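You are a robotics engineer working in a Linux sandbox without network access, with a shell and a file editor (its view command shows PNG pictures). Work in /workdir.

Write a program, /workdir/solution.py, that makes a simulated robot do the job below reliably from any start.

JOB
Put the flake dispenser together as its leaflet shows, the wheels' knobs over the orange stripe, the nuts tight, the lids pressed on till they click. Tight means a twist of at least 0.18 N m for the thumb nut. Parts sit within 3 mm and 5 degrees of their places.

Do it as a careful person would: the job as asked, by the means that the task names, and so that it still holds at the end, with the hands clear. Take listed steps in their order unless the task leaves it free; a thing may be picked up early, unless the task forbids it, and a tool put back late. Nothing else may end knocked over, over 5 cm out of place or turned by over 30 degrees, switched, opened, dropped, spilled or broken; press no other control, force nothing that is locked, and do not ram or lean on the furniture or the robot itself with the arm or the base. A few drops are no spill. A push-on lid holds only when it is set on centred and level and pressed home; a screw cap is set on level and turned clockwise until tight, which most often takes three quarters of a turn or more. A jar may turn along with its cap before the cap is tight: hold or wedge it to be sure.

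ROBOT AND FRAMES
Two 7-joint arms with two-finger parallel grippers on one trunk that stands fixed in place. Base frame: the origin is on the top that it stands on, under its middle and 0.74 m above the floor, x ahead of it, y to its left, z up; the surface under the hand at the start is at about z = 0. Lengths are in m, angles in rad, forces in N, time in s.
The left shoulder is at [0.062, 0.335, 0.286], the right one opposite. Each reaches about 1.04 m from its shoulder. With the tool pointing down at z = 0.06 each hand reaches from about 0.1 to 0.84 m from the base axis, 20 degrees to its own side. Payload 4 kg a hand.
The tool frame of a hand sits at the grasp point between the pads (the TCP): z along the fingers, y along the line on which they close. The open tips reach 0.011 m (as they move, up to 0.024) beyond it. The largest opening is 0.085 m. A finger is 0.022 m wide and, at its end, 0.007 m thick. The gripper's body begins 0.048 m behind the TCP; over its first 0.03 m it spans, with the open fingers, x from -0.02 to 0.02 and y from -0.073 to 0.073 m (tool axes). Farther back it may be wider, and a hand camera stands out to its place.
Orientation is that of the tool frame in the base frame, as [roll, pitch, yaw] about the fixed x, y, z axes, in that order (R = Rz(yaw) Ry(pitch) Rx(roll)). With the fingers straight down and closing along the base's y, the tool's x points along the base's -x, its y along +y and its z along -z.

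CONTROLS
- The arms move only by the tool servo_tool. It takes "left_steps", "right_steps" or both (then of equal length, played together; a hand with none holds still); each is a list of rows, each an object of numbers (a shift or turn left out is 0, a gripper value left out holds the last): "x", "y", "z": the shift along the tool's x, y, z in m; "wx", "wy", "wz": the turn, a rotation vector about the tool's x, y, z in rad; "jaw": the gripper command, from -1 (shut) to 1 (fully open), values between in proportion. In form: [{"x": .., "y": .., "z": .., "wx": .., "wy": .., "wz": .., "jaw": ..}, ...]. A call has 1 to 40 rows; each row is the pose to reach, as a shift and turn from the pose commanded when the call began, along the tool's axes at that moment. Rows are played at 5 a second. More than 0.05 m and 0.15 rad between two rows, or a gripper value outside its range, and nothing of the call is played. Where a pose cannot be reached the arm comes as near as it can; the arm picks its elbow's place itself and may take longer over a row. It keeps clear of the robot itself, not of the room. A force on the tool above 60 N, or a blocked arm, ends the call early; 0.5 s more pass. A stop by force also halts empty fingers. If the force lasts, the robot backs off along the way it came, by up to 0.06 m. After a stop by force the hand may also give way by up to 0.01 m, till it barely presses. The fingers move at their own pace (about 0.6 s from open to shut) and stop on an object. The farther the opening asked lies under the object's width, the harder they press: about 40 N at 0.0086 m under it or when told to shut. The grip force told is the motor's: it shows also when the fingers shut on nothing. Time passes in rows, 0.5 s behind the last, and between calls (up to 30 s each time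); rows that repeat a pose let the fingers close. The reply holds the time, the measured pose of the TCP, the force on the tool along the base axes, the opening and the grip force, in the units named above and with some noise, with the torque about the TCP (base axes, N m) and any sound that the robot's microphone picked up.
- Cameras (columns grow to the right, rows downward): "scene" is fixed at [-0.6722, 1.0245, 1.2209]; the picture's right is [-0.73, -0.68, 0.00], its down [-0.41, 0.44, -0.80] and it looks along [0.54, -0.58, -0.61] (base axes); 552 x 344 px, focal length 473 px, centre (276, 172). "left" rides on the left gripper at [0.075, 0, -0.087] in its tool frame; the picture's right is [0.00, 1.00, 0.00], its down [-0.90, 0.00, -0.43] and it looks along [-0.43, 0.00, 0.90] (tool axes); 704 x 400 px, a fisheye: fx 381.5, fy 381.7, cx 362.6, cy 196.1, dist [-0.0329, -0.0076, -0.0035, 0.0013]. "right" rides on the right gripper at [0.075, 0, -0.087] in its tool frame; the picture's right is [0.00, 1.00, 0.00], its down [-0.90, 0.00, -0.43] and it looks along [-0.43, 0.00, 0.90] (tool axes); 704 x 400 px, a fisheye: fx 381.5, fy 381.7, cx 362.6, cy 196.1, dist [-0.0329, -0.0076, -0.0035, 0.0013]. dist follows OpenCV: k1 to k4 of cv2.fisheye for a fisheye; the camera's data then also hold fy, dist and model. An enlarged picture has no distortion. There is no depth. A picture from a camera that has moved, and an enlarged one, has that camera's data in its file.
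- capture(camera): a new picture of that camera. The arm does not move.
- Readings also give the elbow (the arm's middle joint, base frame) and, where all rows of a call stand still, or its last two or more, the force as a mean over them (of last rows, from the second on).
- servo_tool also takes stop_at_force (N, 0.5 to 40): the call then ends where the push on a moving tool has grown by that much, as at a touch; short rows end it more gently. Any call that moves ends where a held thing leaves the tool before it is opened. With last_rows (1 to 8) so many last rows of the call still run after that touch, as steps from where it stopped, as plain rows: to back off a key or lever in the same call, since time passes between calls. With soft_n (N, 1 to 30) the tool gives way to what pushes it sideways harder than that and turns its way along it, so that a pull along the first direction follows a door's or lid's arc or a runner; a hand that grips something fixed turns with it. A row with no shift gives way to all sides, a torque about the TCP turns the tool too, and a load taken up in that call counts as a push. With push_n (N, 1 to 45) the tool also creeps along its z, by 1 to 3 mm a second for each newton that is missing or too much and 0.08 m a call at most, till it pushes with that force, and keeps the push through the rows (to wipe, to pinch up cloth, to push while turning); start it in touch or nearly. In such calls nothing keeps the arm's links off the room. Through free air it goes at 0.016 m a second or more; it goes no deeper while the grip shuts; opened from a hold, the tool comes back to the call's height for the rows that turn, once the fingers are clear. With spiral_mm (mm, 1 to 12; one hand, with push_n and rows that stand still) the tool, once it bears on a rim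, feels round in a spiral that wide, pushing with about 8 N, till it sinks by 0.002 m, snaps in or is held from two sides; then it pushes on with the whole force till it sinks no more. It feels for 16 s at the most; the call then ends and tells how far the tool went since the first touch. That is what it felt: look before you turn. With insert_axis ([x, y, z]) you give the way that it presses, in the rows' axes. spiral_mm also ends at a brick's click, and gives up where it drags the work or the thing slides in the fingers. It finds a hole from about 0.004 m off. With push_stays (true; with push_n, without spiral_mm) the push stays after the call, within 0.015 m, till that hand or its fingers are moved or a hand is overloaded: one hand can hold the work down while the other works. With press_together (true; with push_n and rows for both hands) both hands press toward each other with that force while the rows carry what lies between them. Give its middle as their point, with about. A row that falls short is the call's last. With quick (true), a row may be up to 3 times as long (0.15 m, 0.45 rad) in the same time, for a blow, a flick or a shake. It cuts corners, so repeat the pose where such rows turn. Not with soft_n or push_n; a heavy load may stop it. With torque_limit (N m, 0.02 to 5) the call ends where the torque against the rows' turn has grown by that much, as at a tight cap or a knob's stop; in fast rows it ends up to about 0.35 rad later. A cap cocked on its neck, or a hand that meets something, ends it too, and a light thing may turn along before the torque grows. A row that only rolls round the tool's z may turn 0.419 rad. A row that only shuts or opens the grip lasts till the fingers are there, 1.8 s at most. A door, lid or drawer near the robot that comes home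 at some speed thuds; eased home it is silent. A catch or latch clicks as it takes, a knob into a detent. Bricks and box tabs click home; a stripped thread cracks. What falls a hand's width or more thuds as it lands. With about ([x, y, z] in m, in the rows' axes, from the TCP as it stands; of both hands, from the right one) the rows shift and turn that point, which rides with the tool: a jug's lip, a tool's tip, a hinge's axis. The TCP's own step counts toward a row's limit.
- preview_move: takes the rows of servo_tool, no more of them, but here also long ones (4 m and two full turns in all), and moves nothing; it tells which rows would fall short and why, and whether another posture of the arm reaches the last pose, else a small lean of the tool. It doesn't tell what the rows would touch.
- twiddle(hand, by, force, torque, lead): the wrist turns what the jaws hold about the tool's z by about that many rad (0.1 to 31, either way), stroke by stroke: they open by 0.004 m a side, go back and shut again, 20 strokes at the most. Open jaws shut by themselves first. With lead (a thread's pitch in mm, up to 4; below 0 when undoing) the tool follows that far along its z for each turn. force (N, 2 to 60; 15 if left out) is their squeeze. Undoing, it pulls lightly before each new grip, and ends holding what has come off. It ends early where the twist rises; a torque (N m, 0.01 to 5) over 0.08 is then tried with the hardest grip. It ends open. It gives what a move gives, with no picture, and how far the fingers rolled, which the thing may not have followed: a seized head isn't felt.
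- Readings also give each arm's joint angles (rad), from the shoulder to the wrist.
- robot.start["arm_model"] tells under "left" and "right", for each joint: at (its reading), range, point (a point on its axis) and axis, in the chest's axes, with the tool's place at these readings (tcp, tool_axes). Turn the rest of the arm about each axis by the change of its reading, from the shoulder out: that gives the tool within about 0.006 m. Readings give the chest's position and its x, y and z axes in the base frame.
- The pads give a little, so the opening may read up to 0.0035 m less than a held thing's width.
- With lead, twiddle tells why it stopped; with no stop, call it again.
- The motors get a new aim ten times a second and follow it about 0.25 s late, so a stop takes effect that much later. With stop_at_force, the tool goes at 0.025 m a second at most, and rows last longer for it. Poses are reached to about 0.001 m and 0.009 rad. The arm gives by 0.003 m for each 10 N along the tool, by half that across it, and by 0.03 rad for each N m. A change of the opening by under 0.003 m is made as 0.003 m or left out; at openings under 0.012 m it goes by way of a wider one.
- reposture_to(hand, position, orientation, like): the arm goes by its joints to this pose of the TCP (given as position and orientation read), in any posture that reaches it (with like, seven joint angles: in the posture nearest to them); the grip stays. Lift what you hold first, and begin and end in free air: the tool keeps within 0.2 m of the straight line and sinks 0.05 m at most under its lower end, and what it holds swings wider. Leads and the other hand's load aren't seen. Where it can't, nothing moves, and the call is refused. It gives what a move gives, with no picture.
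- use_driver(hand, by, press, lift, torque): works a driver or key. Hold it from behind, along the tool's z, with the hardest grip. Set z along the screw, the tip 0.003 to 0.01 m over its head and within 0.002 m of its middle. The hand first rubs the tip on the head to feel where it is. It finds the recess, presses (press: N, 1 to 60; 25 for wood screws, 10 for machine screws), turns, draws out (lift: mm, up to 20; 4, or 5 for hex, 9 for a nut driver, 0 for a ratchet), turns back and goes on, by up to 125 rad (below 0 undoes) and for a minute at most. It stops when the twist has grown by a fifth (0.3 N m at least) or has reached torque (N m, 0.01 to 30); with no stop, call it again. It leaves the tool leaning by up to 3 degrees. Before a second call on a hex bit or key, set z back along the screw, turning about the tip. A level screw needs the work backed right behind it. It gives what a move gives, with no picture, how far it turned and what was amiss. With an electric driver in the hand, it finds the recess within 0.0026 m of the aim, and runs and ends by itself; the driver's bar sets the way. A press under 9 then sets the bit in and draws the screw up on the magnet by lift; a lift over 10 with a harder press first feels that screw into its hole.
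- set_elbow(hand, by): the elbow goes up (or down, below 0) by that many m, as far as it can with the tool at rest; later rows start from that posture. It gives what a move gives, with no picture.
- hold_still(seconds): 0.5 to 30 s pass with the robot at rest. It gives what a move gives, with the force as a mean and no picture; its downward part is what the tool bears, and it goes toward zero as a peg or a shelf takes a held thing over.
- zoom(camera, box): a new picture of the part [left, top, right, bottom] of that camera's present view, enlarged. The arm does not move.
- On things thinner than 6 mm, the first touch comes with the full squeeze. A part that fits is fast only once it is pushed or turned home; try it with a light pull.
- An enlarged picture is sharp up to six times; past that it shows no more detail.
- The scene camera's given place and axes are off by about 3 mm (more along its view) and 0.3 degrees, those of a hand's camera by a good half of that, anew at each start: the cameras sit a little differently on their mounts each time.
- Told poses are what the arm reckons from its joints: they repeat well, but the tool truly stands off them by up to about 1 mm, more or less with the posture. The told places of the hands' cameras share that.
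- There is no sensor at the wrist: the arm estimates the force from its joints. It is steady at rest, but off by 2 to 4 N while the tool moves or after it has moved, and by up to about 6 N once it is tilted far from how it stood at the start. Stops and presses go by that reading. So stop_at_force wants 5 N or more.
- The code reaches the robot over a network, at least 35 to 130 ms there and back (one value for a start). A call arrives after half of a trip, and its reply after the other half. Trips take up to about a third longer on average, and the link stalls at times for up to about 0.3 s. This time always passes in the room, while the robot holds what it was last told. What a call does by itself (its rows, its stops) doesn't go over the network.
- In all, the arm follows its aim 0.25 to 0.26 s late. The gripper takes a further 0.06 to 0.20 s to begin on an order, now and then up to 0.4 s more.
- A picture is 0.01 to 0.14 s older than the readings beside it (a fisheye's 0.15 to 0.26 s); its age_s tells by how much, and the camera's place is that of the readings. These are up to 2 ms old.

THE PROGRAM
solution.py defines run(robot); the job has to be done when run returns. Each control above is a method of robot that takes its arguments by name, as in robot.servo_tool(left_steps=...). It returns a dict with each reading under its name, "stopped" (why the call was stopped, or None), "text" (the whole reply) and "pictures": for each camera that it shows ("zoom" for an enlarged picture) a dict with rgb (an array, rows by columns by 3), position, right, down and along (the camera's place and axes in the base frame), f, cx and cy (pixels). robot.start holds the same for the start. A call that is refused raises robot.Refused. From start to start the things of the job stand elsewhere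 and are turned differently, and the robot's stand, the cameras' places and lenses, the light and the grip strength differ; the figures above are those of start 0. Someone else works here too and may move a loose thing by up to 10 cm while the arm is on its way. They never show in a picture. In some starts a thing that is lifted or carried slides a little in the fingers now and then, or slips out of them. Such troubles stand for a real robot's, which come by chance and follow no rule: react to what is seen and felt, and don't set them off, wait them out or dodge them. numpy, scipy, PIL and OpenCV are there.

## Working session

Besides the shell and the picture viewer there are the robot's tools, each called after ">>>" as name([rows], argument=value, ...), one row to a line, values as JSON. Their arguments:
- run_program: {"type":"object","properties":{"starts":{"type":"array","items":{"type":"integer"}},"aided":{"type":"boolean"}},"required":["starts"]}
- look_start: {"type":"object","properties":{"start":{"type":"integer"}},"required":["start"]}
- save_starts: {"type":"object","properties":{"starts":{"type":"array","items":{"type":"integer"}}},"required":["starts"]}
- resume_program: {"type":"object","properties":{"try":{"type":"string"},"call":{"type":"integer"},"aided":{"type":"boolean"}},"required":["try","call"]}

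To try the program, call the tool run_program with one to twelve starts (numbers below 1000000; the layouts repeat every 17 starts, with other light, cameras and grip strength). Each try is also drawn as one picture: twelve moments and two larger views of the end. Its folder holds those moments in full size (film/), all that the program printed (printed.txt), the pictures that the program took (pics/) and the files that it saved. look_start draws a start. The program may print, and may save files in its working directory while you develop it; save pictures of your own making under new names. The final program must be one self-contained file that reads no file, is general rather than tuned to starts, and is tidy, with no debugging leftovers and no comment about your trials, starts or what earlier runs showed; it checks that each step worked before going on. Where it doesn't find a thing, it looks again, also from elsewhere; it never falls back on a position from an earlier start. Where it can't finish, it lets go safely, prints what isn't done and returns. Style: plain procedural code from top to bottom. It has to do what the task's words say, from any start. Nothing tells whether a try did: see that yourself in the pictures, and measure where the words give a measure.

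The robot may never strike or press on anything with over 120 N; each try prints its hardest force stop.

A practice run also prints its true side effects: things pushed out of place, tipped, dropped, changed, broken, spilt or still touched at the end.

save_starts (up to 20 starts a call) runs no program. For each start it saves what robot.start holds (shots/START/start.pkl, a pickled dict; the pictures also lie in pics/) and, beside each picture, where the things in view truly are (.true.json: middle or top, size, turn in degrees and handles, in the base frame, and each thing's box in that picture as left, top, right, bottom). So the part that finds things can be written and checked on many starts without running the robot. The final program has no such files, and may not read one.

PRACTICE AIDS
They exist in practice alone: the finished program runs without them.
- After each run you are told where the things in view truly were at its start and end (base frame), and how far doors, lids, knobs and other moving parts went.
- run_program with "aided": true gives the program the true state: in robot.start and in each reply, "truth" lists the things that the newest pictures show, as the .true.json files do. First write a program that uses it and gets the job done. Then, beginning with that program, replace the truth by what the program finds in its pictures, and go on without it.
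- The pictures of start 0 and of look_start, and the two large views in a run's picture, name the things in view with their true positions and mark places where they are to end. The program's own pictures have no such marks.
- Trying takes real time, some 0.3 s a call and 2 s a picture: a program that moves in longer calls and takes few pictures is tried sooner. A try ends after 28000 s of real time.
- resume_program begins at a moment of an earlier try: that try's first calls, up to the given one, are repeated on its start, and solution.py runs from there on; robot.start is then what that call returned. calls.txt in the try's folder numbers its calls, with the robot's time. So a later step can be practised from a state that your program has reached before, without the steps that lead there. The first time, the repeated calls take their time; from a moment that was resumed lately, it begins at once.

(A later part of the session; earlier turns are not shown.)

```bash
cd /workdir && cat src/10_geom.py src/20_models.py
```

```text
"""Assembles the flake dispenser with two arms, guided by the hand cameras.

Every thing on the table is modelled as boxes and cylinders. The models are found in
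pictures by their edges and colours, and the same models serve to plan grasps that touch
nothing else. Poses are 4 x 4 matrices in the base frame, in metres.
"""
from dataclasses import dataclass
from functools import lru_cache
from itertools import product
from types import SimpleNamespace as Record

import cv2
import numpy as np
from scipy import ndimage
from scipy.spatial.transform import Rotation

MM = 0.001
DEG = np.pi / 180
X, Y, Z = np.eye(3)


# ---------------------------------------------------------------- poses

def shift(x=0.0, y=0.0, z=0.0):
    pose = np.eye(4)
    pose[:3, 3] = x, y, z
    return pose


def turn(vector):
    pose = np.eye(4)
    pose[:3, :3] = cv2.Rodrigues(np.asarray(vector, float))[0]
    return pose


def inverse(pose):
    return np.linalg.inv(pose)


def carry(pose, points):
    return points @ pose[:3, :3].T + pose[:3, 3]


def unit(vectors):
    return vectors / (np.linalg.norm(vectors, axis=-1, keepdims=True) + 1e-12)


def nudged(pose, step):
    """The pose after a shift and a turn (six numbers) along its own axes."""
    return pose @ shift(*step[:3]) @ turn(step[3:])


def step_between(start, end):
    """The shift and turn, along the axes of start, that lead to end."""
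    change = inverse(start) @ end
    return np.r_[change[:3, 3], Rotation.from_matrix(change[:3, :3]).as_rotvec()]


def gap(start, end):
    """Distance and angle between two poses."""
    step = step_between(start, end)
    return np.linalg.norm(step[:3]), np.linalg.norm(step[3:])


def raised(pose, height):
    return shift(z=height) @ pose


# ---------------------------------------------------------------- solid models

HOLE, CLEAR, HAZE, METAL, GREY, WOOD, WHITE, BLACK, TEAL, ORANGE = range(10)


def block(colour, length, width, bottom, top, x=0, y=0):
    """A box given in mm, as a row: middle, half sizes, roundness, colour."""
    sizes = [x, y, (bottom + top) / 2, length / 2, width / 2, (top - bottom) / 2]
    return [size * MM for size in sizes] + [0, colour]


def drum(colour, diameter, bottom, top, x=0, y=0):
    """A cylinder along z, as a row like that of a block."""
    return block(colour, diameter, diameter, bottom, top, x, y)[:6] + [1, colour]


def distances(solids, points):
    """Signed distance of every point (rows) from every solid (columns)."""
    offset = points[:, None] - solids[:, :3]
    out = np.abs(offset) - solids[:, 3:6]
    drums = solids[:, 6] > 0
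    out[:, drums, 0] = np.hypot(offset[:, drums, 0], offset[:, drums, 1]) - solids[drums, 3]
    out[:, drums, 1] = -1
    return np.sqrt((np.maximum(out, 0) ** 2).sum(2)) + np.minimum(out.max(2), 0)


def clearance(solids, points):
    """Signed distance of every point from the body that the solids and holes make."""
    apart = distances(solids, points)
    holes = solids[:, 7] == HOLE
    return np.maximum(apart[:, ~holes].min(1), -apart[:, holes].min(1, initial=1))


def first_hit(solids, eye, rays, passing=CLEAR):
    """Where each ray first meets material that it cannot pass, in ray lengths; inf where it does not."""
    solids = solids[solids[:, 7] != passing]
    holes, drums = solids[:, 7] == HOLE, solids[:, 6] > 0
    half = solids[:, 3:6] + 1e-6 * holes[:, None]
    start = eye - solids[:, :3]
    slope = 1 / (rays[:, None] + 1e-12)
    enter = -start * slope - half * np.abs(slope)
    leave = -start * slope + half * np.abs(slope)
    flat = (rays[:, :2] ** 2).sum(1, keepdims=True) + 1e-15
    middle = -(rays[:, :2] @ start[drums, :2].T) / flat
    square = middle ** 2 - ((start[drums, :2] ** 2).sum(1) - half[drums, 0] ** 2) / flat
    chord = np.where(square > 0, np.sqrt(np.abs(square)), -1)
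    enter[:, drums, :2] = (middle - chord)[..., None]
    leave[:, drums, :2] = (middle + chord)[..., None]
    enter, leave = enter.max(2), leave.min(2)
    probes = np.where(holes, leave, enter) + 1e-7
    within = (probes[..., None] > enter[:, None]) & (probes[..., None] < leave[:, None])
    filled = within[..., ~holes].any(2) & ~within[..., holes].any(2) & (probes > 0)
    return np.where(filled, probes, np.inf).min(1)


def spread(half, spacing):
    """Evenly spaced places between -1 and 1 on a line of the given half length."""
    count = max(1, round(2 * half / spacing))
    return (np.arange(count) + 0.5) * 2 / count - 1


def sharp_edges(solids, spacing):
    """Points on the edges of a body, with their directions and the solid of each."""
    points, directions, owners = [], [], []
    for owner, solid in enumerate(solids):
        found = []
        if solid[6]:
            for angle, end in product(np.pi * spread(np.pi * solid[3], 0.7 * spacing), (-1, 1)):
                found.append(([np.cos(angle), np.sin(angle), end], [-np.sin(angle), np.cos(angle), 0]))
        else:
            for axis, a, b in product(range(3), (-1, 1), (-1, 1)):
                if solid[3 + axis] > 1.7 * MM:
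                    found += [(np.roll([place, a, b], axis), np.roll(X, axis))
                              for place in spread(solid[3 + axis], spacing)]
        points += [solid[:3] + solid[3:6] * place for place, _ in found]
        directions += [direction for _, direction in found]
        owners += [owner] * len(found)
    points, directions, owners = np.array(points), np.array(directions, float), np.array(owners)
    first = np.where(np.abs(directions[:, 2:]) > 0.5, X, Z)
    second = np.cross(directions, first)
    filled = sum(clearance(solids, points + 0.05 * MM * (a * first + b * second)) < 0
                 for a, b in product((-1, 1), (-1, 1)))
    real = filled % 2 == 1
    return points[real], directions[real], owners[real]


def surface_points(solids, spacing):
    """Points all over the outside of a body, for collision tests."""
    clouds = []
    for solid in solids[solids[:, 7] != HOLE]:
        lines = [np.linspace(-1, 1, int(np.ceil(2 * half / spacing)) + 1) for half in solid[3:6]]
        grid = np.stack(np.meshgrid(*lines), -1).reshape(-1, 3)
        grid = grid[np.abs(grid).max(1) == 1]
        if solid[6]:
            grid[:, :2] = unit(grid[:, :2]) * np.abs(grid[:, :2]).max(1, keepdims=True)
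        clouds.append(solid[:3] + grid * solid[3:6])
    points = np.vstack(clouds)
    return points[np.abs(clearance(solids, points)) < 0.6 * MM]


def model(solids, bevel=0.5, spacing=3):
    solids = np.array(solids, float)
    points, directions, owners = sharp_edges(solids, spacing * MM)
    skin = surface_points(solids, max(4, spacing) * MM)
    middle = (skin.min(0) + skin.max(0)) / 2
    return Record(solids=solids, points=points, directions=directions, owners=owners, skin=skin,
                  bevel=bevel * MM, spacing=spacing * MM, middle=middle,
                  radius=np.linalg.norm(skin - middle, axis=1).max())


# ---------------------------------------------------------------- the things of the job

SIDES = (-1, 1)


def frame(colour, outer, inner, bottom, top, x=0, y=0):
    """A square tube."""
    return [block(colour, outer, outer, bottom, top, x, y), block(HOLE, inner, inner, bottom, top, x, y)]


# The base has its stripe toward -y, a chute its slots along y, a wheel its knob toward -z.
SHAPES = {
    "base": model([block(WHITE, 260, 120, 0, 18), block(HOLE, 152, 57, 12, 18),
                   block(ORANGE, 150, 14, 18, 18.2, y=-45),
                   *[drum(METAL, 8, 18, 113, x=108 * side) for side in SIDES]], bevel=1.5, spacing=6),
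    "catcher": model([block(TEAL, 150, 55, -10, 10), block(HOLE, 144.8, 49.8, -7.3, 10),
                      block(HOLE, 143, 48, 0, 12)], spacing=5),
    "pillar": model([drum(METAL, 22, -35, 35), drum(HOLE, 9, -34, 34),
                     drum(HOLE, 11.4, 34, 35), drum(HOLE, 11.4, -35, -34)]),
    "plate": model([block(WHITE, 250, 56, -4, 4),
                    *[block(HOLE, 37.2, 37.2, -4, 4, x=45 * side) for side in SIDES],
                    *[block(HOLE, 9.4, 9.4, -4, 4, x=108 * side) for side in SIDES]], spacing=5),
    "nut": model([drum(BLACK, 27.7, -3.8, 8), drum(BLACK, 17, -8, -3.8), drum(HOLE, 8.4, -8, 8)], spacing=2.5),
    "chute": model([block(TEAL, 52, 52, -17, 35), block(TEAL, 36, 36, -35, -17),
                    block(HOLE, 46.4, 46.4, -14, 35), block(HOLE, 31.8, 31.8, -35, -14),
                    *[block(HOLE, 9.2, 2.8, 1, 35, y=24.6 * side) for side in SIDES]]),
    "wheel": model([drum(BLACK, 31, -41, -26.7), drum(WHITE, 8, -26.7, 40.5), drum(ORANGE, 35, -14.7, 26.5)]),
    "hopper": model([*frame(WHITE, 59.3, 58.3, 43.5, 47), block(CLEAR, 58, 58, -38, 43.5),
                     *frame(WHITE, 44.8, 38.6, -47, -38)], bevel=0.2, spacing=4),
    "lid": model([block(ORANGE, 60, 60, -6.5, -2.5), drum(ORANGE, 22, -2.5, 13),
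                  block(ORANGE, 52, 52, -14, -6.5)], bevel=1),
    "pillar board": model([block(GREY, 260, 260, 0, 8),
                           *[block(WOOD, 8, 66, 8, 22, x=85 * side, y=90) for side in SIDES],
                           *[drum(WOOD, 7, 8, 23, x=x, y=-90) for x in (-97.5, -32.5, 32.5, 97.5)]], spacing=8),
    "hopper board": model([block(GREY, 260, 260, 0, 8),
                           *[row for side in SIDES for row in frame(WOOD, 52, 38, 8, 28, x=90 * side)],
                           *[row for side in SIDES for row in frame(WOOD, 58, 47, 8, 20, x=90 * side, y=90)],
                           *[row for y in (0, 90) for row in frame(WOOD, 60, 54, 8, 18, y=y)],
                           *[block(WOOD, 10, 40, 8, 14, x=x, y=-88) for x in (-89, -51, 51, 89)]], spacing=8),
    "leaflet": model([block(WHITE, 420, 322, -2, 0)], spacing=12),
}
LEAFLET_UP = np.array([0, np.sin(55 * DEG), np.cos(55 * DEG)])

# For each kind: how many there are, how often it repeats in a turn about its z (0: it is round),
# whether it is the same upside down, and which of its axes may point up when it is at rest.
KINDS = {
    "base": Record(count=1, folds=1, flips=False, ups=[Z]),
    "leaflet": Record(count=1, folds=1, flips=False, ups=[LEAFLET_UP]),
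    "hopper board": Record(count=1, folds=1, flips=False, ups=[Z]),
    "pillar board": Record(count=1, folds=1, flips=False, ups=[Z]),
    "catcher": Record(count=1, folds=2, flips=False, ups=[Z, -Z, Y]),
    "plate": Record(count=1, folds=2, flips=True, ups=[Z]),
    "chute": Record(count=2, folds=2, flips=False, ups=[Z, X, Y, -Z]),
    "lid": Record(count=2, folds=4, flips=False, ups=[Z, -Z]),
    "wheel": Record(count=2, folds=0, flips=False, ups=[X, Z]),
    "nut": Record(count=2, folds=0, flips=False, ups=[Z, X, -Z]),
    "hopper": Record(count=2, folds=4, flips=False, ups=[Z, X, -Z]),
    "pillar": Record(count=2, folds=0, flips=True, ups=[Z, X]),
}
FURNISHINGS = ("base", "leaflet", "hopper board", "pillar board")


def standing_on(up, onto=Z):
    """The turn that brings a direction of a model to point up."""
    axis = np.cross(up, onto)
    return turn((unit(axis) if axis.any() else X) * np.arccos(np.clip(up @ onto, -1, 1)))


@lru_cache(maxsize=None)
def symmetries(kind):
    """The turns that leave a thing looking the same."""
    folds = KINDS[kind].folds or 24
    return np.array([turn(X * np.pi * flip) @ turn(Z * 2 * np.pi * fold / folds)
                     for flip in range(1 + KINDS[kind].flips) for fold in range(folds)])


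def lookalikes(kind):
    """The turns after which a part looks much the same, but is not: end over end, and a chute's slots crosswise."""
    middle = shift(*SHAPES[kind].middle)
    return [middle @ turn(Y * np.pi * flip) @ turn(Z * np.pi / 2 * quarter) @ inverse(middle)
            for flip in range(2 - KINDS[kind].flips) for quarter in range(1 + (kind == "chute"))][1:]


def leaning_ups(kind):
    """The directions of a model that may point up when it leans on something."""
    traits = KINDS[kind]
    arcs = [(side, end) for side in (X, Y)[:1 + (traits.folds == 2)] for end in (Z, -Z)[:2 - traits.flips]]
    return [unit(first + slope * second) for first, second in arcs + [(X, Y)] * (traits.folds > 0)
            for slope in (0.4, 1, 2.5)]


@lru_cache(maxsize=None)
def gripper_with_gap(millimetres):
    half = millimetres / 2
    tip = fingertip(millimetres * MM) / MM
    solids = [block(BLACK, 66, 84, -142, -66), block(BLACK, 28, 30, -96, -58, x=-34),
              block(BLACK, 70, 34, -124, -79, x=66), block(WHITE, 50, 94, -172, -138, x=55),
              drum(WHITE, 78, -260, -142), drum(WHITE, 110, -355, -260)]
    knuckle = 62 + half * 0.25
    for side in SIDES:
        for length, inner, outer, back, front in [
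                (22, half, half + 7.5, tip - 38, tip), (15, half + 7, half + 13.5, tip - 40, tip - 6),
                (35, half + 1, half + 16, tip - 54, tip - 37), (27, half + 10, half + 33, tip - 62, tip - 44),
                (39, min(half, 0.5 * half + 5), 0.5 * half + 48, -72, tip - 54), (27, 0, knuckle, -98, -62)]:
            solids.append(block(BLACK, length, outer - inner, back, front, y=side * (inner + outer) / 2))
    solids = np.array(solids)
    return Record(solids=solids, skin=surface_points(solids, 40 * MM))


def open_pads():
    """The outline of the fully open fingertips, as a hand's own camera sees it."""
    pads = model([block(GREY, 19.9, 8.4, -27, 10.4, x=-0.95, y=46.85 * side) for side in SIDES], 0.2, 1)
    x, y, z = pads.points.T / MM
    clean = (z > 10) | (z > -15) & ((x > 0) == (abs(y) > 47))
    pads.points, pads.directions, pads.owners = pads.points[clean], pads.directions[clean], pads.owners[clean]
    return pads


def fingertip(width):
    """How far the fingertips reach beyond the TCP at an opening; they swing on links."""
    return np.sqrt(0.0575 ** 2 - (width / 2 - 0.0057) ** 2) - 0.033


def gripper(width):
    """The model of a hand with its camera and wrist, in the tool frame."""
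    return gripper_with_gap(round(width / MM))
```

```bash
cd /workdir && cat src/40_motion.py; cat dev/final.sh
```

```text
# ---------------------------------------------------------------- arms and cameras

HANDS = ("left", "right")
DOWN = np.diag([-1.0, 1, -1, 1])
OPEN = 85 * MM
ROW_KEYS = ("x", "y", "z", "wx", "wy", "wz")
rig = Record()


def other(hand):
    return HANDS[hand == "left"]


def call(control, **arguments):
    """Runs one control of the robot and keeps its readings. A refusal counts as a stop."""
    try:
        reply = getattr(rig.robot, control)(**arguments)
    except rig.robot.Refused:
        return {"stopped": "refused"}
    rig.readings.update(reply)
    rig.clicked |= any(sound in str(reply.get("heard")) for sound in ("snap", "click"))
    return reply


def joints(hand):
    """The joint angles, counted for either arm as for the left one."""
    return rig.arms[hand].senses * rig.readings[hand + "_joint angles"]


def skew(hand, angles=None):
    """How a hand truly stands off its told pose, now or at these angles, as its joints' zeros are slightly off."""
    angles = joints(hand) if angles is None else angles
    return forward(hand, angles + rig.arms[hand].zeros) @ inverse(forward(hand, angles))


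def tool_pose(hand):
    pose = shift(*rig.readings[hand + "_position"])
    pose[:3, :3] = Rotation.from_euler("xyz", rig.readings[hand + "_orientation"]).as_matrix()
    return skew(hand) @ pose


def opening(hand):
    return rig.readings[hand + "_grip_width"]


def set_up_rig(robot):
    rig.robot, rig.readings, rig.arms, rig.clicked = robot, dict(robot.start), {}, False
    for hand, side in zip(HANDS, (1, -1)):
        told, lens = robot.start["arm_model"][hand], robot.start["pictures"][hand]
        chain = np.array([*told["point"][1::2], told["tcp"]])
        shoulder = np.r_[told["point"][0][:2], chain[0, 2]] + robot.start["chest position"]
        arm = rig.arms[hand] = Record(
            side=side, shoulder=shoulder, links=np.linalg.norm(np.diff(chain, axis=0), axis=1),
            limits=np.array(told["range"]), senses=np.resize([-np.sign(told["axis"][0][2]), 1], 7),
            parking=shift(*shoulder + [0.15, 0.21 * side, 0]) @ turn(Z * np.pi) @ DOWN,
            lens=lens, zeros=np.zeros(7), correction=np.eye(4),
            held=None, hold=None, width=None, slipped=False, mishaps=[])
        arm.aim = tool_pose(hand)
        arm.mount = inverse(arm.aim) @ camera_pose(lens)


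def forward(hand, angles):
    """The tool's pose at these joint angles, leaving out the small offsets between the links."""
    arm = rig.arms[hand]
    pose = shift(*arm.shoulder) @ turn(-Z * angles[0])
    for bend, length, roll in zip(angles[1::2], arm.links, angles[2::2]):
        pose = pose @ turn(Y * bend) @ shift(z=length) @ turn(Z * roll)
    return pose @ turn(Z * np.pi)


def posture(hand, poses):
    """The joint angles, with the elbow up, that come nearest to one pose or to each of many."""
    upper, lower, last = rig.arms[hand].links
    x, y, z = np.moveaxis(poses[..., :3, 3] - last * poses[..., :3, 2] - rig.arms[hand].shoulder, -1, 0)
    heading = np.arctan2(y, x)
    elbow = np.arccos(np.clip((x * x + y * y + z * z - upper ** 2 - lower ** 2) / (2 * upper * lower), -1, 1))
    shoulder = np.arctan2(np.hypot(x, y), z) - np.arctan2(lower * np.sin(elbow), upper + lower * np.cos(elbow))
    slope = shoulder + elbow
    along = np.stack([np.cos(heading) * np.sin(slope), np.sin(heading) * np.sin(slope), np.cos(slope)], -1)
    across = np.stack([-np.sin(heading), np.cos(heading), 0 * heading], -1)
    wrist = np.stack([np.cross(across, along), across, along], -2) @ poses[..., :3, :3]
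    return np.stack([-heading, shoulder, 0 * elbow, elbow, np.arctan2(wrist[..., 1, 2], wrist[..., 0, 2]),
                     np.arccos(np.clip(wrist[..., 2, 2], -1, 1)), np.arctan2(-wrist[..., 2, 1], wrist[..., 2, 0])], -1)


def slack(hand, angles):
    """How far the joints are from the ends of their ranges, and the wrist from flipping over; 1 will just do."""
    low, high = rig.arms[hand].limits.T
    spare = np.minimum((angles - low) / [0.9, 0.2, 0.3, 0.25, 0.3, 0.08, 0.3],
                       (high - angles) / [0.9, 0.2, 0.3, 0.04, 0.3, 0.08, 0.3]).min(-1)
    return np.minimum(spare, (np.cos(angles[..., 4]) * np.sin(angles[..., 5]) - 0.1) / 0.12)


def reachable(hand, pose):
    return slack(hand, posture(hand, pose)) > 0.5


def astray(hand):
    """By how many rad an arm has left the elbow-up posture, on which all plans count."""
    return np.abs(joints(hand) - posture(hand, tool_pose(hand))).max()


def note_arrival(hand, goal):
    """Keeps track of the commanded pose: a small miss is the joints' play, a large one means that it has shifted."""
    miss = step_between(goal, tool_pose(hand)).reshape(2, 3)
    size = (miss ** 2).sum(1, keepdims=True)
    rig.arms[hand].aim = nudged(goal, (miss * size / (size + np.square([[1.1 * MM], [0.008]]))).ravel())


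def move(hand, *goals, width=None, stride=40 * MM, rest=0, **options):
    """Goes through the goals in straight lines. Gives why the arm was stopped, or None."""
    arm = rig.arms[hand]
    path = [arm.aim]
    for goal in goals:
        start, step = path[-1], step_between(path[-1], goal)
        count = int(max(np.linalg.norm(step[:3]) / stride, np.linalg.norm(step[3:]) / 0.14)) + 1
        path += [nudged(start, step * (index + 1) / count) for index in range(count)]
    path = path[1:] + path[-1:] * rest
    jaw = {} if width is None else {"jaw": float(np.clip(2 * width / OPEN - 1, -1, 1))}
    for first in range(0, len(path), 22):
        start, poses, skew_before = arm.aim, path[first:first + 22], skew(hand)
        rows = [dict(zip(ROW_KEYS, step_between(start, pose).tolist()), **jaw) for pose in poses]
        stopped = call("servo_tool", **{hand + "_steps": rows}, **options)["stopped"]
        distance, angle = gap(poses[-1], tool_pose(hand))
        if stopped or "push_n" in options:
            arm.aim = tool_pose(hand)
            arm.slipped |= "left the tool" in (stopped or "")
            return stopped
        arm.aim = skew(hand) @ inverse(skew_before) @ poses[-1]
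        if gap(start, arm.aim)[0] > 3 * MM:
            note_arrival(hand, arm.aim)
        if distance > 8 * MM or angle > 0.05:
            arm.aim = tool_pose(hand)
            return "fell short"
    return None


def back_off(hand, goal):
    """Leaves a touch. After a push the commanded pose lies deeper than the tool, so one move may not do."""
    if move(hand, goal, stride=15 * MM):
        move(hand, goal, stride=15 * MM)


def reposture(hand, pose):
    """Goes to a pose by the joints, into the elbow-up posture. Tells whether it did."""
    stopped = call("reposture_to", hand=hand, position=pose[:3, 3].tolist(),
                   orientation=Rotation.from_matrix(pose[:3, :3]).as_euler("xyz").tolist(),
                   like=(rig.arms[hand].senses * posture(hand, pose)).tolist())["stopped"]
    rig.arms[hand].aim = tool_pose(hand) if stopped else skew(hand) @ pose
    return not stopped


def place_camera(view):
    view.camera = skew(view.hand, view.angles) @ view.told @ rig.arms[view.hand].correction


def photograph(hand, points=None):
    """An enlarged view, from a hand's camera, of some points or of the middle of its picture."""
    arm = rig.arms[hand]
    height, width = arm.lens["rgb"].shape[:2]
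    centre, half = np.array([arm.lens["cx"], arm.lens["cy"]]), height / 2
    if points is not None:
        local = carry(inverse(tool_pose(hand) @ arm.mount), points)
        angles = np.arctan2(np.linalg.norm(local[:, :2], axis=1, keepdims=True), local[:, 2:])
        pixels = np.clip(centre + arm.lens["f"] * angles * unit(local[:, :2]), 0, [width, height])
        centre = (pixels.min(0) + pixels.max(0)) / 2
        half = np.clip(np.ptp(pixels, axis=0).max() / 2 + 15, 55, half)
    centre = np.clip(centre, half, [width - half, height - half])
    box = np.round(np.r_[centre - half, centre + half]).astype(int).tolist()
    picture = call("zoom", camera=hand, box=box)["pictures"]["zoom"]
    screens = [(gripper(opening(each)), tool_pose(each)) for each in HANDS]
    screens += [(SHAPES[rig.arms[each].held], tool_pose(each) @ rig.arms[each].hold)
                for each in HANDS if rig.arms[each].held]
    view = make_view(picture, screens + [(robot_stand(), np.eye(4))])
    view.hand, view.angles = hand, joints(hand)
    place_camera(view)
    return view


def viewpoint(hand, eye, yaw, lean):
    """The tool pose that puts a hand's camera at eye."""
    facing = turn(Z * yaw) @ DOWN @ turn(Y * lean)
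    return shift(*eye) @ facing @ shift(*-rig.arms[hand].mount[:3, 3])


cd /workdir && python3 - <<'PY'
import glob,ast
s=''.join(open(f).read() for f in sorted(glob.glob('src/*.py'))).rstrip('\n')+'\n'
ast.parse(s); open('solution.py','w').write(s); print(s.count('\n'),'lines')
PY
```

```bash
cd /workdir && f=$(ls shots/*/pics/*scene*.true.json | head -1); python3 - <<E
import json
t=json.load(open("$f"))
t=t if isinstance(t,list) else t.get('things',t)
for x in t: print({k:v for k,v in x.items() if k in('name','size','label')})
E
cat src/30_vision.py
```

```text
{'name': 'dispenser base', 'size': [0.26, 0.12, 0.114]}
{'name': 'crumb catcher', 'size': [0.15, 0.055, 0.02]}
{'name': 'bridge plate', 'size': [0.25, 0.056, 0.008]}
{'name': 'pillar', 'size': [0.022, 0.022, 0.07]}
{'name': 'chute', 'size': [0.052, 0.052, 0.07]}
{'name': 'paddle wheel', 'size': [0.035, 0.082, 0.035]}
{'name': 'hopper', 'size': [0.059, 0.059, 0.094]}
{'name': 'pillar', 'size': [0.022, 0.022, 0.07]}
{'name': 'chute', 'size': [0.052, 0.052, 0.07]}
{'name': 'paddle wheel', 'size': [0.035, 0.082, 0.035]}
{'name': 'hopper', 'size': [0.059, 0.059, 0.094]}
{'name': 'thumb nut', 'size': [0.028, 0.028, 0.016]}
{'name': 'hopper lid', 'size': [0.06, 0.06, 0.028]}
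{'name': 'thumb nut', 'size': [0.028, 0.028, 0.016]}
{'name': 'hopper lid', 'size': [0.06, 0.06, 0.028]}
{'name': 'dispenser leaflet', 'size': [0.42, 0.193, 0.265]}
# ---------------------------------------------------------------- fitting models to pictures

# How each colour differs from its surroundings, in brightness and in redness.
CONTRAST = np.zeros((10, 2))
CONTRAST[[HAZE, WOOD, WHITE, BLACK, TEAL, ORANGE]] = [1, 0], [0.3, 1], [1, 0], [-1, 0], [0, -1], [0, 1]
# For the edges of each colour: the contrast at which one is half seen, and how much one counts.
FAINT = np.array([0.08, 0.04, 0.05, 0.08, 0.08] + 5 * [0.12])
WEIGHT = np.array([0.4, 0.25] + 8 * [1.0])
TAPS = np.linspace(-1, 1, 27)


def tones(rgb):
    """Log brightness and redness (below zero for teal) of every pixel."""
    rgb = rgb.astype(np.float32)
    total = rgb.sum(2) + 30
    return np.dstack([np.log(total), (2 * rgb[..., 0] - rgb[..., 1] - rgb[..., 2]) / total])


def camera_pose(picture):
    pose = np.eye(4)
    pose[:3] = np.column_stack([picture[key] for key in ("right", "down", "along", "position")])
    pose[:3, :3] = Rotation.from_matrix(pose[:3, :3]).as_matrix()
    return pose


def make_view(picture, screens):
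    """A pinhole picture with its camera's pose; screens are (model, pose) pairs in the way."""
    told = camera_pose(picture)
    layers = [cv2.GaussianBlur(tones(picture["rgb"]), (0, 0), 0.7)]
    for _ in range(3):
        layers.append(cv2.pyrDown(layers[-1]))
    light, red = layers[3].reshape(-1, 2).T
    usual = np.float32([np.median(light), np.median(np.r_[0, red[np.abs(red) < 0.18]])])
    return Record(told=told, camera=told, focal=picture["f"], layers=layers, screens=screens, usual=usual,
                  centre=np.array([picture["cx"], picture["cy"]]) - 0.5, size=np.array(picture["rgb"].shape[1::-1]))


def unscreened(view, kept=0):
    """The view without its screens, but for the first so many."""
    return Record(**{**vars(view), "screens": view.screens[:kept]})


def project(view, points):
    local = (points - view.camera[:3, 3]) @ view.camera[:3, :3]
    return local[..., :2] / np.maximum(local[..., 2:], 1e-3) * view.focal + view.centre


def in_sight(view, points, screens=()):
    """Which points lie in the picture with nothing in front of them."""
    pixels = project(view, points)
    seen = ((pixels > 4) & (pixels < view.size - 5)).all(1)
    for shape, pose in [*view.screens, *screens]:
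        back = inverse(pose)
        eye = carry(back, view.camera[:3, 3])
        seen[seen] = first_hit(shape.solids, eye, carry(back, points[seen]) - eye) > 0.995
    return seen


def outline(shape, eye):
    """The edges seen from eye, all in the model's frame.

    Gives the points, their directions, their normals across the line of sight and their
    colours. On the silhouette the normals point outward, and clear material has the colour HAZE;
    other edges have the colour CLEAR or HOLE.
    """
    points, directions, owners = [shape.points], [shape.directions], [shape.owners]
    for owner, solid in enumerate(shape.solids):
        toward = eye[:2] - solid[:2]
        if solid[6] and solid[7] != HOLE and np.hypot(*toward) > 1.5 * solid[3]:
            for side in (-1, 1):
                angle = np.arctan2(toward[1], toward[0]) + side * np.arccos(solid[3] / np.hypot(*toward))
                line = np.outer(spread(solid[5], shape.spacing), Z) + [np.cos(angle), np.sin(angle), 0]
                points.append(solid[:3] + line * solid[3:6])
                directions.append(np.tile(Z, (len(line), 1)))
                owners.append(np.full(len(line), owner))
    points, directions, owners = np.vstack(points), np.vstack(directions), np.concatenate(owners)
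    rays = points - eye
    normals = np.cross(directions, unit(rays))
    seen = first_hit(shape.solids, eye, rays) > 1 - 0.3 * MM / np.linalg.norm(rays, axis=1)
    seen &= np.linalg.norm(normals, axis=1) > 0.3
    points, directions, owners, rays = points[seen], directions[seen], owners[seen], rays[seen]
    normals = unit(normals[seen])
    colours = shape.solids[owners, 7].astype(int)
    clear = colours == CLEAR
    free = np.zeros((2, len(rays)), bool)
    for row, beside in zip(free, (rays + 0.1 * MM * normals, rays - 0.1 * MM * normals)):
        row[~clear] = np.isinf(first_hit(shape.solids, eye, beside[~clear]))
        if clear.any():
            row[clear] = np.isinf(first_hit(shape.solids, eye, beside[clear], passing=HOLE))
    normals[free[1]] *= -1
    rim = free[0] != free[1]
    first = np.where(np.abs(directions[:, 2:]) > 0.5, X, Z)
    slant = np.abs((normals * first).sum(1))
    rounding = shape.bevel * (slant + np.sqrt(np.abs(1 - slant ** 2)) - 1) * rim
    colours = np.where(clear, np.where(rim, HAZE, CLEAR), np.where(rim, colours, HOLE))
    return Record(points=points - rounding[:, None] * normals, directions=directions, normals=normals,
                  colours=colours, owners=owners)


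def find_edges(shape, pose, view, reach, screens=()):
    """Looks for edges in the picture within reach of each edge of the model.

    Gives, for each edge point, the offsets along its normal and the strengths (0 to 1) of the
    picture's edges there; None if hardly any of the model is in sight.
    """
    eye = carry(inverse(pose), view.camera[:3, 3])
    edges = outline(shape, eye)
    seen = in_sight(view, carry(pose, edges.points), screens)
    if seen.sum() < 12:
        return None
    points, normals, colours = edges.points[seen], edges.normals[seen], edges.colours[seen]
    pixel = np.median(np.linalg.norm(points - eye, axis=1)) / view.focal
    reach = max(reach, 4 * pixel)
    pitch = reach * (TAPS[1] - TAPS[0])
    level = int(np.clip(np.round(np.log2(1.3 * pitch / pixel)), 0, 3))
    across = points[:, None] + reach * TAPS[:, None] * normals[:, None]
    profile = 0
    for along in (-0.3, -0.1, 0.1, 0.3):
        places = across + along * min(shape.spacing, 4 * MM) * edges.directions[seen][:, None]
        pixels = (project(view, carry(pose, places)) / 2 ** level).astype(np.float32)
        profile = profile + cv2.remap(view.layers[level], pixels, None, cv2.INTER_CUBIC,
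                                      borderMode=cv2.BORDER_REPLICATE) / 4
    drop = (profile[:, :-2] - profile[:, 2:]) * 1.5 * pixel * 2 ** level / pitch
    size = np.linalg.norm(drop, axis=2)
    expected = CONTRAST[colours]
    telling = expected.any(1)
    size[telling] = np.maximum((drop * expected[:, None]).sum(2), 0.2 * size)[telling]
    before, peak, after = size[:, :-2], size[:, 1:-1], size[:, 2:]
    fine = np.clip(0.5 * (after - before) / np.maximum(2 * peak - before - after, 1e-9), -0.5, 0.5)
    strength = ((peak > before) & (peak >= after)) * peak ** 2 / (peak ** 2 + FAINT[colours, None] ** 2)
    return Record(points=points, normals=normals, colours=colours, owners=edges.owners[seen], pixel=pixel,
                  offsets=reach * TAPS[2:-2] + fine * pitch, strength=strength,
                  pull=strength * np.sqrt(peak / (peak.max(1, keepdims=True) + 1e-9)), weight=WEIGHT[colours])


def solve_edges(finds, slopes, widths, drift, freedom):
    """The step of the unknowns that lays most model edges on picture edges.

    slopes tell how the edge points move with the unknowns; widths are the shrinking
    tolerances; drift is how far the unknowns already are from their guess, and freedom how far
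    they are expected to be at most.
    """
    offsets, pull = np.vstack([f.offsets for f in finds]), np.vstack([f.pull for f in finds])
    weight = np.concatenate([f.weight for f in finds])
    grain = np.concatenate([np.full(len(f.points), 0.6 * f.pixel) for f in finds])
    slopes = np.vstack(slopes)
    stiffness = 1 / np.asarray(freedom) ** 2
    step = np.zeros(len(stiffness))
    for width in widths:
        width = np.hypot(width, grain)
        miss = offsets - (slopes @ step)[:, None]
        belief = pull * np.exp(-0.5 * (miss / width[:, None]) ** 2)
        belief *= (0.2 * weight / width ** 2 / (belief.sum(1) + 0.2))[:, None]
        system = slopes.T @ (slopes * belief.sum(1)[:, None]) + np.diag(stiffness)
        step += np.linalg.solve(system, slopes.T @ (belief * miss).sum(1) - stiffness * (drift + step))
    return step


def edge_slopes(find, frame):
    """How edge points move along their normals as the model shifts and turns in some frame.

    frame is the model's pose in that frame.
    """
    normals = find.normals @ frame[:3, :3].T
    return np.hstack([normals, np.cross(carry(frame, find.points), normals)])


def freedom(shifts, turns):
    """Six tolerances from mm and degrees; each may be one number or three."""
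    return np.r_[np.ones(3) * shifts * MM, np.ones(3) * turns * DEG]


def agreement(finds):
    """The share of the models' edges that the pictures show where they should be."""
    total = hits = 0
    for find in finds:
        width = np.hypot(0.5 * MM, 0.9 * find.pixel)
        hits += find.weight @ (find.strength * np.exp(-0.5 * (find.offsets / width) ** 2)).max(1)
        total += find.weight.sum()
    return hits / (total + 3)


def fit(pieces, guess, views, loose, reach=6 * MM, screens=()):
    """Refines the pose of a rigid group of (model, pose in the group) pieces.

    Gives the pose and how well the pictures agree with it.
    """
    pose = guess
    while True:
        placed = [(shape, pose @ place) for shape, place in pieces]
        finds, slopes = [], []
        for view, (index, (shape, place)) in product(views, enumerate(pieces)):
            others = [*screens, *placed[:index], *placed[index + 1:]]
            find = find_edges(shape, pose @ place, view, max(reach, 1.5 * MM), others)
            if find:
                finds.append(find)
                slopes.append(edge_slopes(find, place))
        if not finds or reach < 0.7 * MM:
            return pose, agreement(finds)
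        widths = reach * np.geomspace(0.5, 0.2, 8)
        pose = nudged(pose, solve_edges(finds, slopes, widths, step_between(guess, pose), loose))
        reach /= 2
```

```bash
cd /workdir && cat src/35_search.py
```

```text
# ---------------------------------------------------------------- searching pictures for things

VOXEL = 3 * MM
HEADINGS = 8
TELLING_COLOURS = (WOOD, WHITE, BLACK, TEAL, ORANGE)
# Added to the score of an upturned part, as a nut then shows more faint edges and the catcher fewer.
UPTURNED = {"nut": 0.05, "catcher": -0.1}


def colour_shares(tone, usual):
    """How much each tone looks like each of the telling colours, from 0 to 1."""
    light, red = tone[..., 0] - usual[0], tone[..., 1] - usual[1]
    teal, orange = np.clip((-red - 0.12) / 0.12, 0, 1), np.clip((red - 0.38) / 0.15, 0, 1)
    plain = 1 - teal - orange
    return np.stack([np.clip((red - 0.1) / 0.1, 0, 1) * plain, np.clip((light - 0.1) / 0.25, 0, 1) * plain,
                     np.clip((0.15 - light) / 0.4, 0, 1) * plain, teal, orange], -1)


def known_edges(view):
    """Both ends of each short piece of edge that the known things show in a view."""
    pieces = [np.zeros((0, 2, 3))]
    for thing in world.things:
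        shape = SHAPES[thing.kind]
        edges = outline(shape, carry(inverse(thing.pose), view.camera[:3, 3]))
        ends = np.stack([carry(thing.pose, edges.points + side * edges.directions * shape.spacing / 2)
                         for side in SIDES], 1)
        pieces.append(ends[in_sight(view, ends.mean(1), screens_near(thing.pose[:3, 3], thing))])
    return np.vstack(pieces)


def overhead_clues(view):
    """Unexplained edges by heading and colours of a view, redrawn as if the camera looked straight down.

    Gives the layers, the last of which marks what is in sight, and their focal length.
    """
    eye, focal = view.camera[:3, 3], 130
    slants = (np.arange(-450, 450, dtype=np.float32) + 0.5) / (3 * focal)
    ground = eye + eye[2] * np.dstack([*np.meshgrid(slants, slants, indexing="ij"), -np.ones((900, 900))])
    level = int(np.clip(np.log2(view.focal / (3 * focal)), 0, 3))
    tone = cv2.remap(view.layers[level], (project(view, ground) / 2 ** level).astype(np.float32), None,
                     cv2.INTER_LINEAR, borderMode=cv2.BORDER_REPLICATE)
    seen = in_sight(view, ground[4::9, 4::9].reshape(-1, 3)).reshape(100, 100)
    seen = np.kron(ndimage.binary_erosion(seen), np.ones((3, 3), np.float32))
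    along_x, along_y = (cv2.Sobel(tone, cv2.CV_32F, *order, scale=0.375) for order in ((0, 1), (1, 0)))
    energy = (along_x ** 2 + along_y ** 2).sum(2)
    doubled = np.arctan2(2 * (along_x * along_y).sum(2), (along_x ** 2 - along_y ** 2).sum(2))
    strength = energy / (energy + 0.01) * (energy > 0.4 * cv2.dilate(energy, np.ones((3, 3))))
    rays = known_edges(view) - eye
    cells = 450 + 3 * focal * rays[..., 1::-1] / np.maximum(-rays[..., 2:], 0.01)
    cv2.polylines(strength, list(cells.astype(np.int32)), False, 0, 3)
    layers = []
    for heading in range(HEADINGS):
        response = strength * np.clip(3 * np.cos(doubled - 2 * np.pi * heading / HEADINGS) - 1.6, 0, 1)
        layers.append(cv2.dilate(response, np.ones((3, 3))))
    layers += list(np.moveaxis(colour_shares(tone, view.usual), 2, 0))
    layers = [cv2.resize(layer, (300, 300), interpolation=cv2.INTER_AREA) * seen for layer in layers]
    return np.dstack([*layers, seen]), focal


def clue_volume(views, low, high):
    """For each voxel of a box, the mean of the clues that the views show there, from 0 to 255."""
    low = np.asarray(low, float)
    xs, ys, zs = (np.arange(low[axis], high[axis], VOXEL) for axis in range(3))
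    maps = [(view.camera[:3, 3], *overhead_clues(view)) for view in views]
    clues = np.zeros((HEADINGS + len(TELLING_COLOURS), len(zs), len(xs), len(ys)), np.uint8)
    for level, z in enumerate(zs):
        total = np.zeros((len(xs), len(ys), len(clues) + 1), np.float32)
        for eye, layers, focal in maps:
            rows, columns = ((places - at) * focal / max(eye[2] - z, 0.01) + len(layers) / 2
                             for places, at in zip((xs, ys), eye))
            (top, bottom), (left, right) = (np.searchsorted(line, (0, len(layers))) for line in (rows, columns))
            total[top:bottom, left:right] += layers[rows[top:bottom].astype(int)][:, columns[left:right].astype(int)]
        clues[:, level] = np.moveaxis(255 * total[..., :-1] / (total[..., -1:] + 0.3), 2, 0)
    return Record(low=low, clues=clues)


def coloured_patches(shape, eye, first=WOOD):
    """Points of a model that are seen from eye and their colours, for the colours from this first one on."""
    targets = shape.skin[::max(1, len(shape.skin) // 150)]
    rays = 0.85 * targets + 0.15 * shape.middle - eye
    depth = first_hit(shape.solids, eye, rays)
    points = eye + (rays * np.minimum(depth, 9)[:, None])[np.isfinite(depth)]
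    opaque = shape.solids[shape.solids[:, 7] > CLEAR]
    colours = opaque[np.abs(distances(opaque, points)).argmin(1), 7].astype(int)
    return points[colours >= first], colours[colours >= first]


def evenly(count, most):
    return np.unique(np.linspace(0, count - 1, min(count, most)).round().astype(int))


def propose(volume, kind, up, heights, most):
    """The likeliest poses, with their scores, of a thing whose direction up points upward.

    heights bounds where its lowest point may be.
    """
    shape, tipped = SHAPES[kind], standing_on(up)
    edges = outline(shape, shape.middle + 0.5 * up)
    level = np.flatnonzero((np.abs(edges.directions @ up) < 0.45) & (edges.colours != CLEAR))
    inner = edges.colours[level] == HOLE
    chosen = np.r_[level[~inner][evenly((~inner).sum(), 36)], level[inner][evenly(inner.sum(), 12)]]
    patches, colours = coloured_patches(shape, shape.middle + 0.5 * up)
    tinted = [index for colour in set(colours) if kind != "hopper"
              for index in np.flatnonzero(colours == colour)[evenly((colours == colour).sum(), 20)]]
    points = np.vstack([edges.points[chosen], patches[tinted]]) - shape.middle
    below = -((shape.skin - shape.middle) @ up).min()
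    _, levels, rows, columns = volume.clues.shape
    rises = np.round(points @ up / VOXEL).astype(int)
    first, last = np.round((np.array(heights) + below - volume.low[2]) / VOXEL).astype(int)
    first, last = max(first, 0), min(last + 1, levels)
    margin = int(np.linalg.norm(carry(tipped, points)[:, :2], axis=1).max() / VOXEL) + 2
    folds = KINDS[kind].folds if abs(up[2]) == 1 else 1
    yaws = np.linspace(0, 2 * np.pi / max(folds, 1), int(3 * margin / folds) if folds else 1, endpoint=False)
    if kind == "leaflet":
        yaws = np.arange(-115, -64, 1.5) * DEG
    best = np.zeros((last - first, rows, columns), np.uint16)
    best_yaw = np.zeros(best.shape, np.float32)
    for yaw in yaws:
        facing = turn(Z * yaw) @ tipped
        across = carry(facing, edges.directions[chosen])
        headings = np.round(np.arctan2(across[:, 0], -across[:, 1]) * HEADINGS / np.pi).astype(int) % HEADINGS
        channels = np.r_[headings, HEADINGS + colours[tinted] - WOOD].astype(int)
        cells = margin - np.round(carry(facing, points)[:, :2] / VOXEL).astype(int)
        total = np.zeros((len(best), rows + 2 * margin, columns + 2 * margin), np.uint16)
        for channel, rise, (row, column) in zip(channels, rises, cells):
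            if first + rise >= 0 and last + rise <= levels:
                total[:, row:row + rows, column:column + columns] += volume.clues[channel, first + rise:last + rise]
        total = total[:, margin:-margin, margin:-margin]
        np.putmask(best_yaw, total > best, yaw)
        np.maximum(best, total, out=best)
    flat, found = best.max(0), []
    for _ in range(most):
        row, column = np.unravel_index(flat.argmax(), flat.shape)
        height = best[:, row, column].argmax()
        place = shift(*volume.low + VOXEL * np.array([row, column, first + height]))
        pose = place @ turn(Z * best_yaw[height, row, column]) @ tipped @ shift(*-shape.middle)
        found.append((flat[row, column] / 255 / len(points), pose))
        flat[max(row - 5, 0):row + 6, max(column - 5, 0):column + 6] = 0
    return found


def tints_at(view, points):
    columns, rows = project(view, points).round().astype(int).T
    return colour_shares(view.layers[0][rows, columns], view.usual)


def colour_agreement(shape, pose, views, screens):
    """The share of a model's surface that has its colour in the pictures; a plain one must look plain."""
    shares = [0.5]
    for view in views:
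        points, colours = coloured_patches(shape, carry(inverse(pose), view.camera[:3, 3]), METAL)
        points = carry(pose, points)
        seen = in_sight(view, points, screens) & ((colours > WHITE) | (colours <= WHITE).all())
        tints, colours = tints_at(view, points[seen]), colours[seen]
        shares += list(np.where(colours > WHITE, tints[np.arange(len(tints)), colours - WOOD], 1 - tints[:, 3:].sum(1)))
    return np.mean(shares) if len(shares) > 1 and CLEAR not in shape.solids[:, 7] else 1.0


def wood_agreement(shape, pose, views, screens):
    """The share of a board's wooden holders of which the pictures show something."""
    shares = []
    for solid in shape.solids[shape.solids[:, 7] == WOOD]:
        points = carry(pose, solid[:3] + solid[3:6] * np.array(list(product((-0.9, 0, 0.9), (-0.9, 0, 0.9), (0, 1)))))
        tints = [tints_at(view, points[in_sight(view, points, screens)])[:, 0] for view in views]
        shares.append(np.sort(np.concatenate([[0], *tints]))[-6:].mean())
    return np.mean(shares)


def share_in_sight(kind, pose, view, screens=()):
    skin = SHAPES[kind].skin
    return in_sight(view, carry(pose, skin[evenly(len(skin), 30)]), screens).mean()


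def best_views(kind, pose, views, most=4):
    """The views that show most of a thing, and most closely. Of the leaflet, each shows only a piece."""
    if kind == "leaflet":
        return views
    worth = [share_in_sight(kind, pose, view) ** 2 / gap(view.camera, pose)[0] for view in views]
    return [views[index] for index in np.argsort(worth)[::-1][:most] if worth[index] > 0.3 * max(worth)]


def match(kind, guess, views, loose, reach, screens=()):
    """Fits a thing to the views, with its freedom along the room's axes. Gives its pose and a score from 0 to 1."""
    shape, place = SHAPES[kind], shift(*guess[:3, 3])
    facing = inverse(place) @ guess
    place, score = fit([(shape, facing)], place, views, loose, reach, screens)
    colouring = wood_agreement if "board" in kind else colour_agreement
    return place @ facing, score * (0.3 + 0.7 * colouring(shape, place @ facing, views, screens))


def levelled(kind, pose):
    """The nearest pose in which a thing lies flat."""
    ups = np.vstack([carry(same, np.array(KINDS[kind].ups)) for same in symmetries(kind)])
    return pose @ inverse(standing_on(pose[2, :3], onto=ups[np.argmax(ups @ pose[2, :3])]))


def lies_flat(kind, pose):
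    return gap(pose, levelled(kind, pose))[1] < 0.1 * DEG


def misfit(kind, pose, screens):
    """By how much a thing is inside something, afloat, or tilted away from anything to lean on."""
    skin = carry(pose, SHAPES[kind].skin)
    spaces = [skin[:, 2].min() - world.table, 1]
    for shape, place in screens:
        apart, holes = distances(shape.solids, carry(inverse(place), skin)), shape.solids[:, 7] == HOLE
        spaces += list(np.maximum(apart[:, ~holes], -apart[:, holes].min(1, initial=1, keepdims=True)).min(0))
    return max(-min(spaces), sorted(spaces)[0 if lies_flat(kind, pose) else 1])


def likelihood(kind, pose, score, screens):
    """A fit's score, amended where the thing is tilted, upside down or not properly supported."""
    if kind in FURNISHINGS:
        return score
    if pose[2, 2] < -0.5 and not KINDS[kind].flips:
        score += UPTURNED.get(kind, -0.03)
    doubt = np.interp(misfit(kind, pose, screens) / MM, (1.5, 6.5), (0, 0.15))
    return score - doubt - 0.04 * (not lies_flat(kind, pose))


def settle(kind, guess, views, reach=7 * MM, screens=()):
    """Fits a thing that lies about: flat, unless the views or its neighbours show it tilted.

    Gives its pose and score.
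    """
    views, flat = best_views(kind, guess, views), freedom(8, [0.01, 0.01, 15])
    if kind in FURNISHINGS:
        return match(kind, guess, views, freedom(8, 1) if kind == "leaflet" else flat, reach, screens)
    pose, score = match(kind, guess, views, freedom(8, 15), reach, screens)
    if not KINDS[kind].folds:
        pose = pose @ turn(Z * np.arctan2(pose[2, 1], pose[2, 0]))
    fits, tilt = [(pose, score)], gap(pose, levelled(kind, pose))[1]
    if score > 0.25 and tilt < 25 * DEG:
        fits += [match(kind, levelled(kind, start), views, flat, near, screens)
                 for start, near in [(pose, 3 * MM), (guess, reach)][:1 + (tilt > 3 * DEG)]]
    return max(fits, key=lambda found: likelihood(kind, *found, screens))


def settle_closely(kind, guess, views, screens):
    """Settles a thing from several tilts, heights and sides and keeps the likeliest, as some look much the same."""
    views, middle = best_views(kind, guess, views), shift(*carry(guess, SHAPES[kind].middle))
    tilts = [tilt * DEG * carry(turn(Z * heading * DEG), X)
             for tilt in (20, 45)[:1 + (kind == "nut")] for heading in range(0, 360, 60)]
    starts = [middle @ turn(tilt) @ inverse(middle) @ guess for tilt in tilts]
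    starts += [raised(guess, rise * MM) for rise in (0, -4, 4)]
    fits = [match(kind, start, views, freedom(8, 15), 5 * MM, screens) for start in starts]
    fits.sort(key=lambda found: -found[1])
    fits = [settle(kind, start, views, 3 * MM, screens) for start in [pose for pose, _ in fits[:2]] + starts[-3:]]
    pose, _ = max(fits, key=lambda found: likelihood(kind, *found, screens))
    fits += [settle(kind, pose @ change, views, 5 * MM, screens) for change in lookalikes(kind)]
    return max(fits, key=lambda found: likelihood(kind, *found, screens))
```

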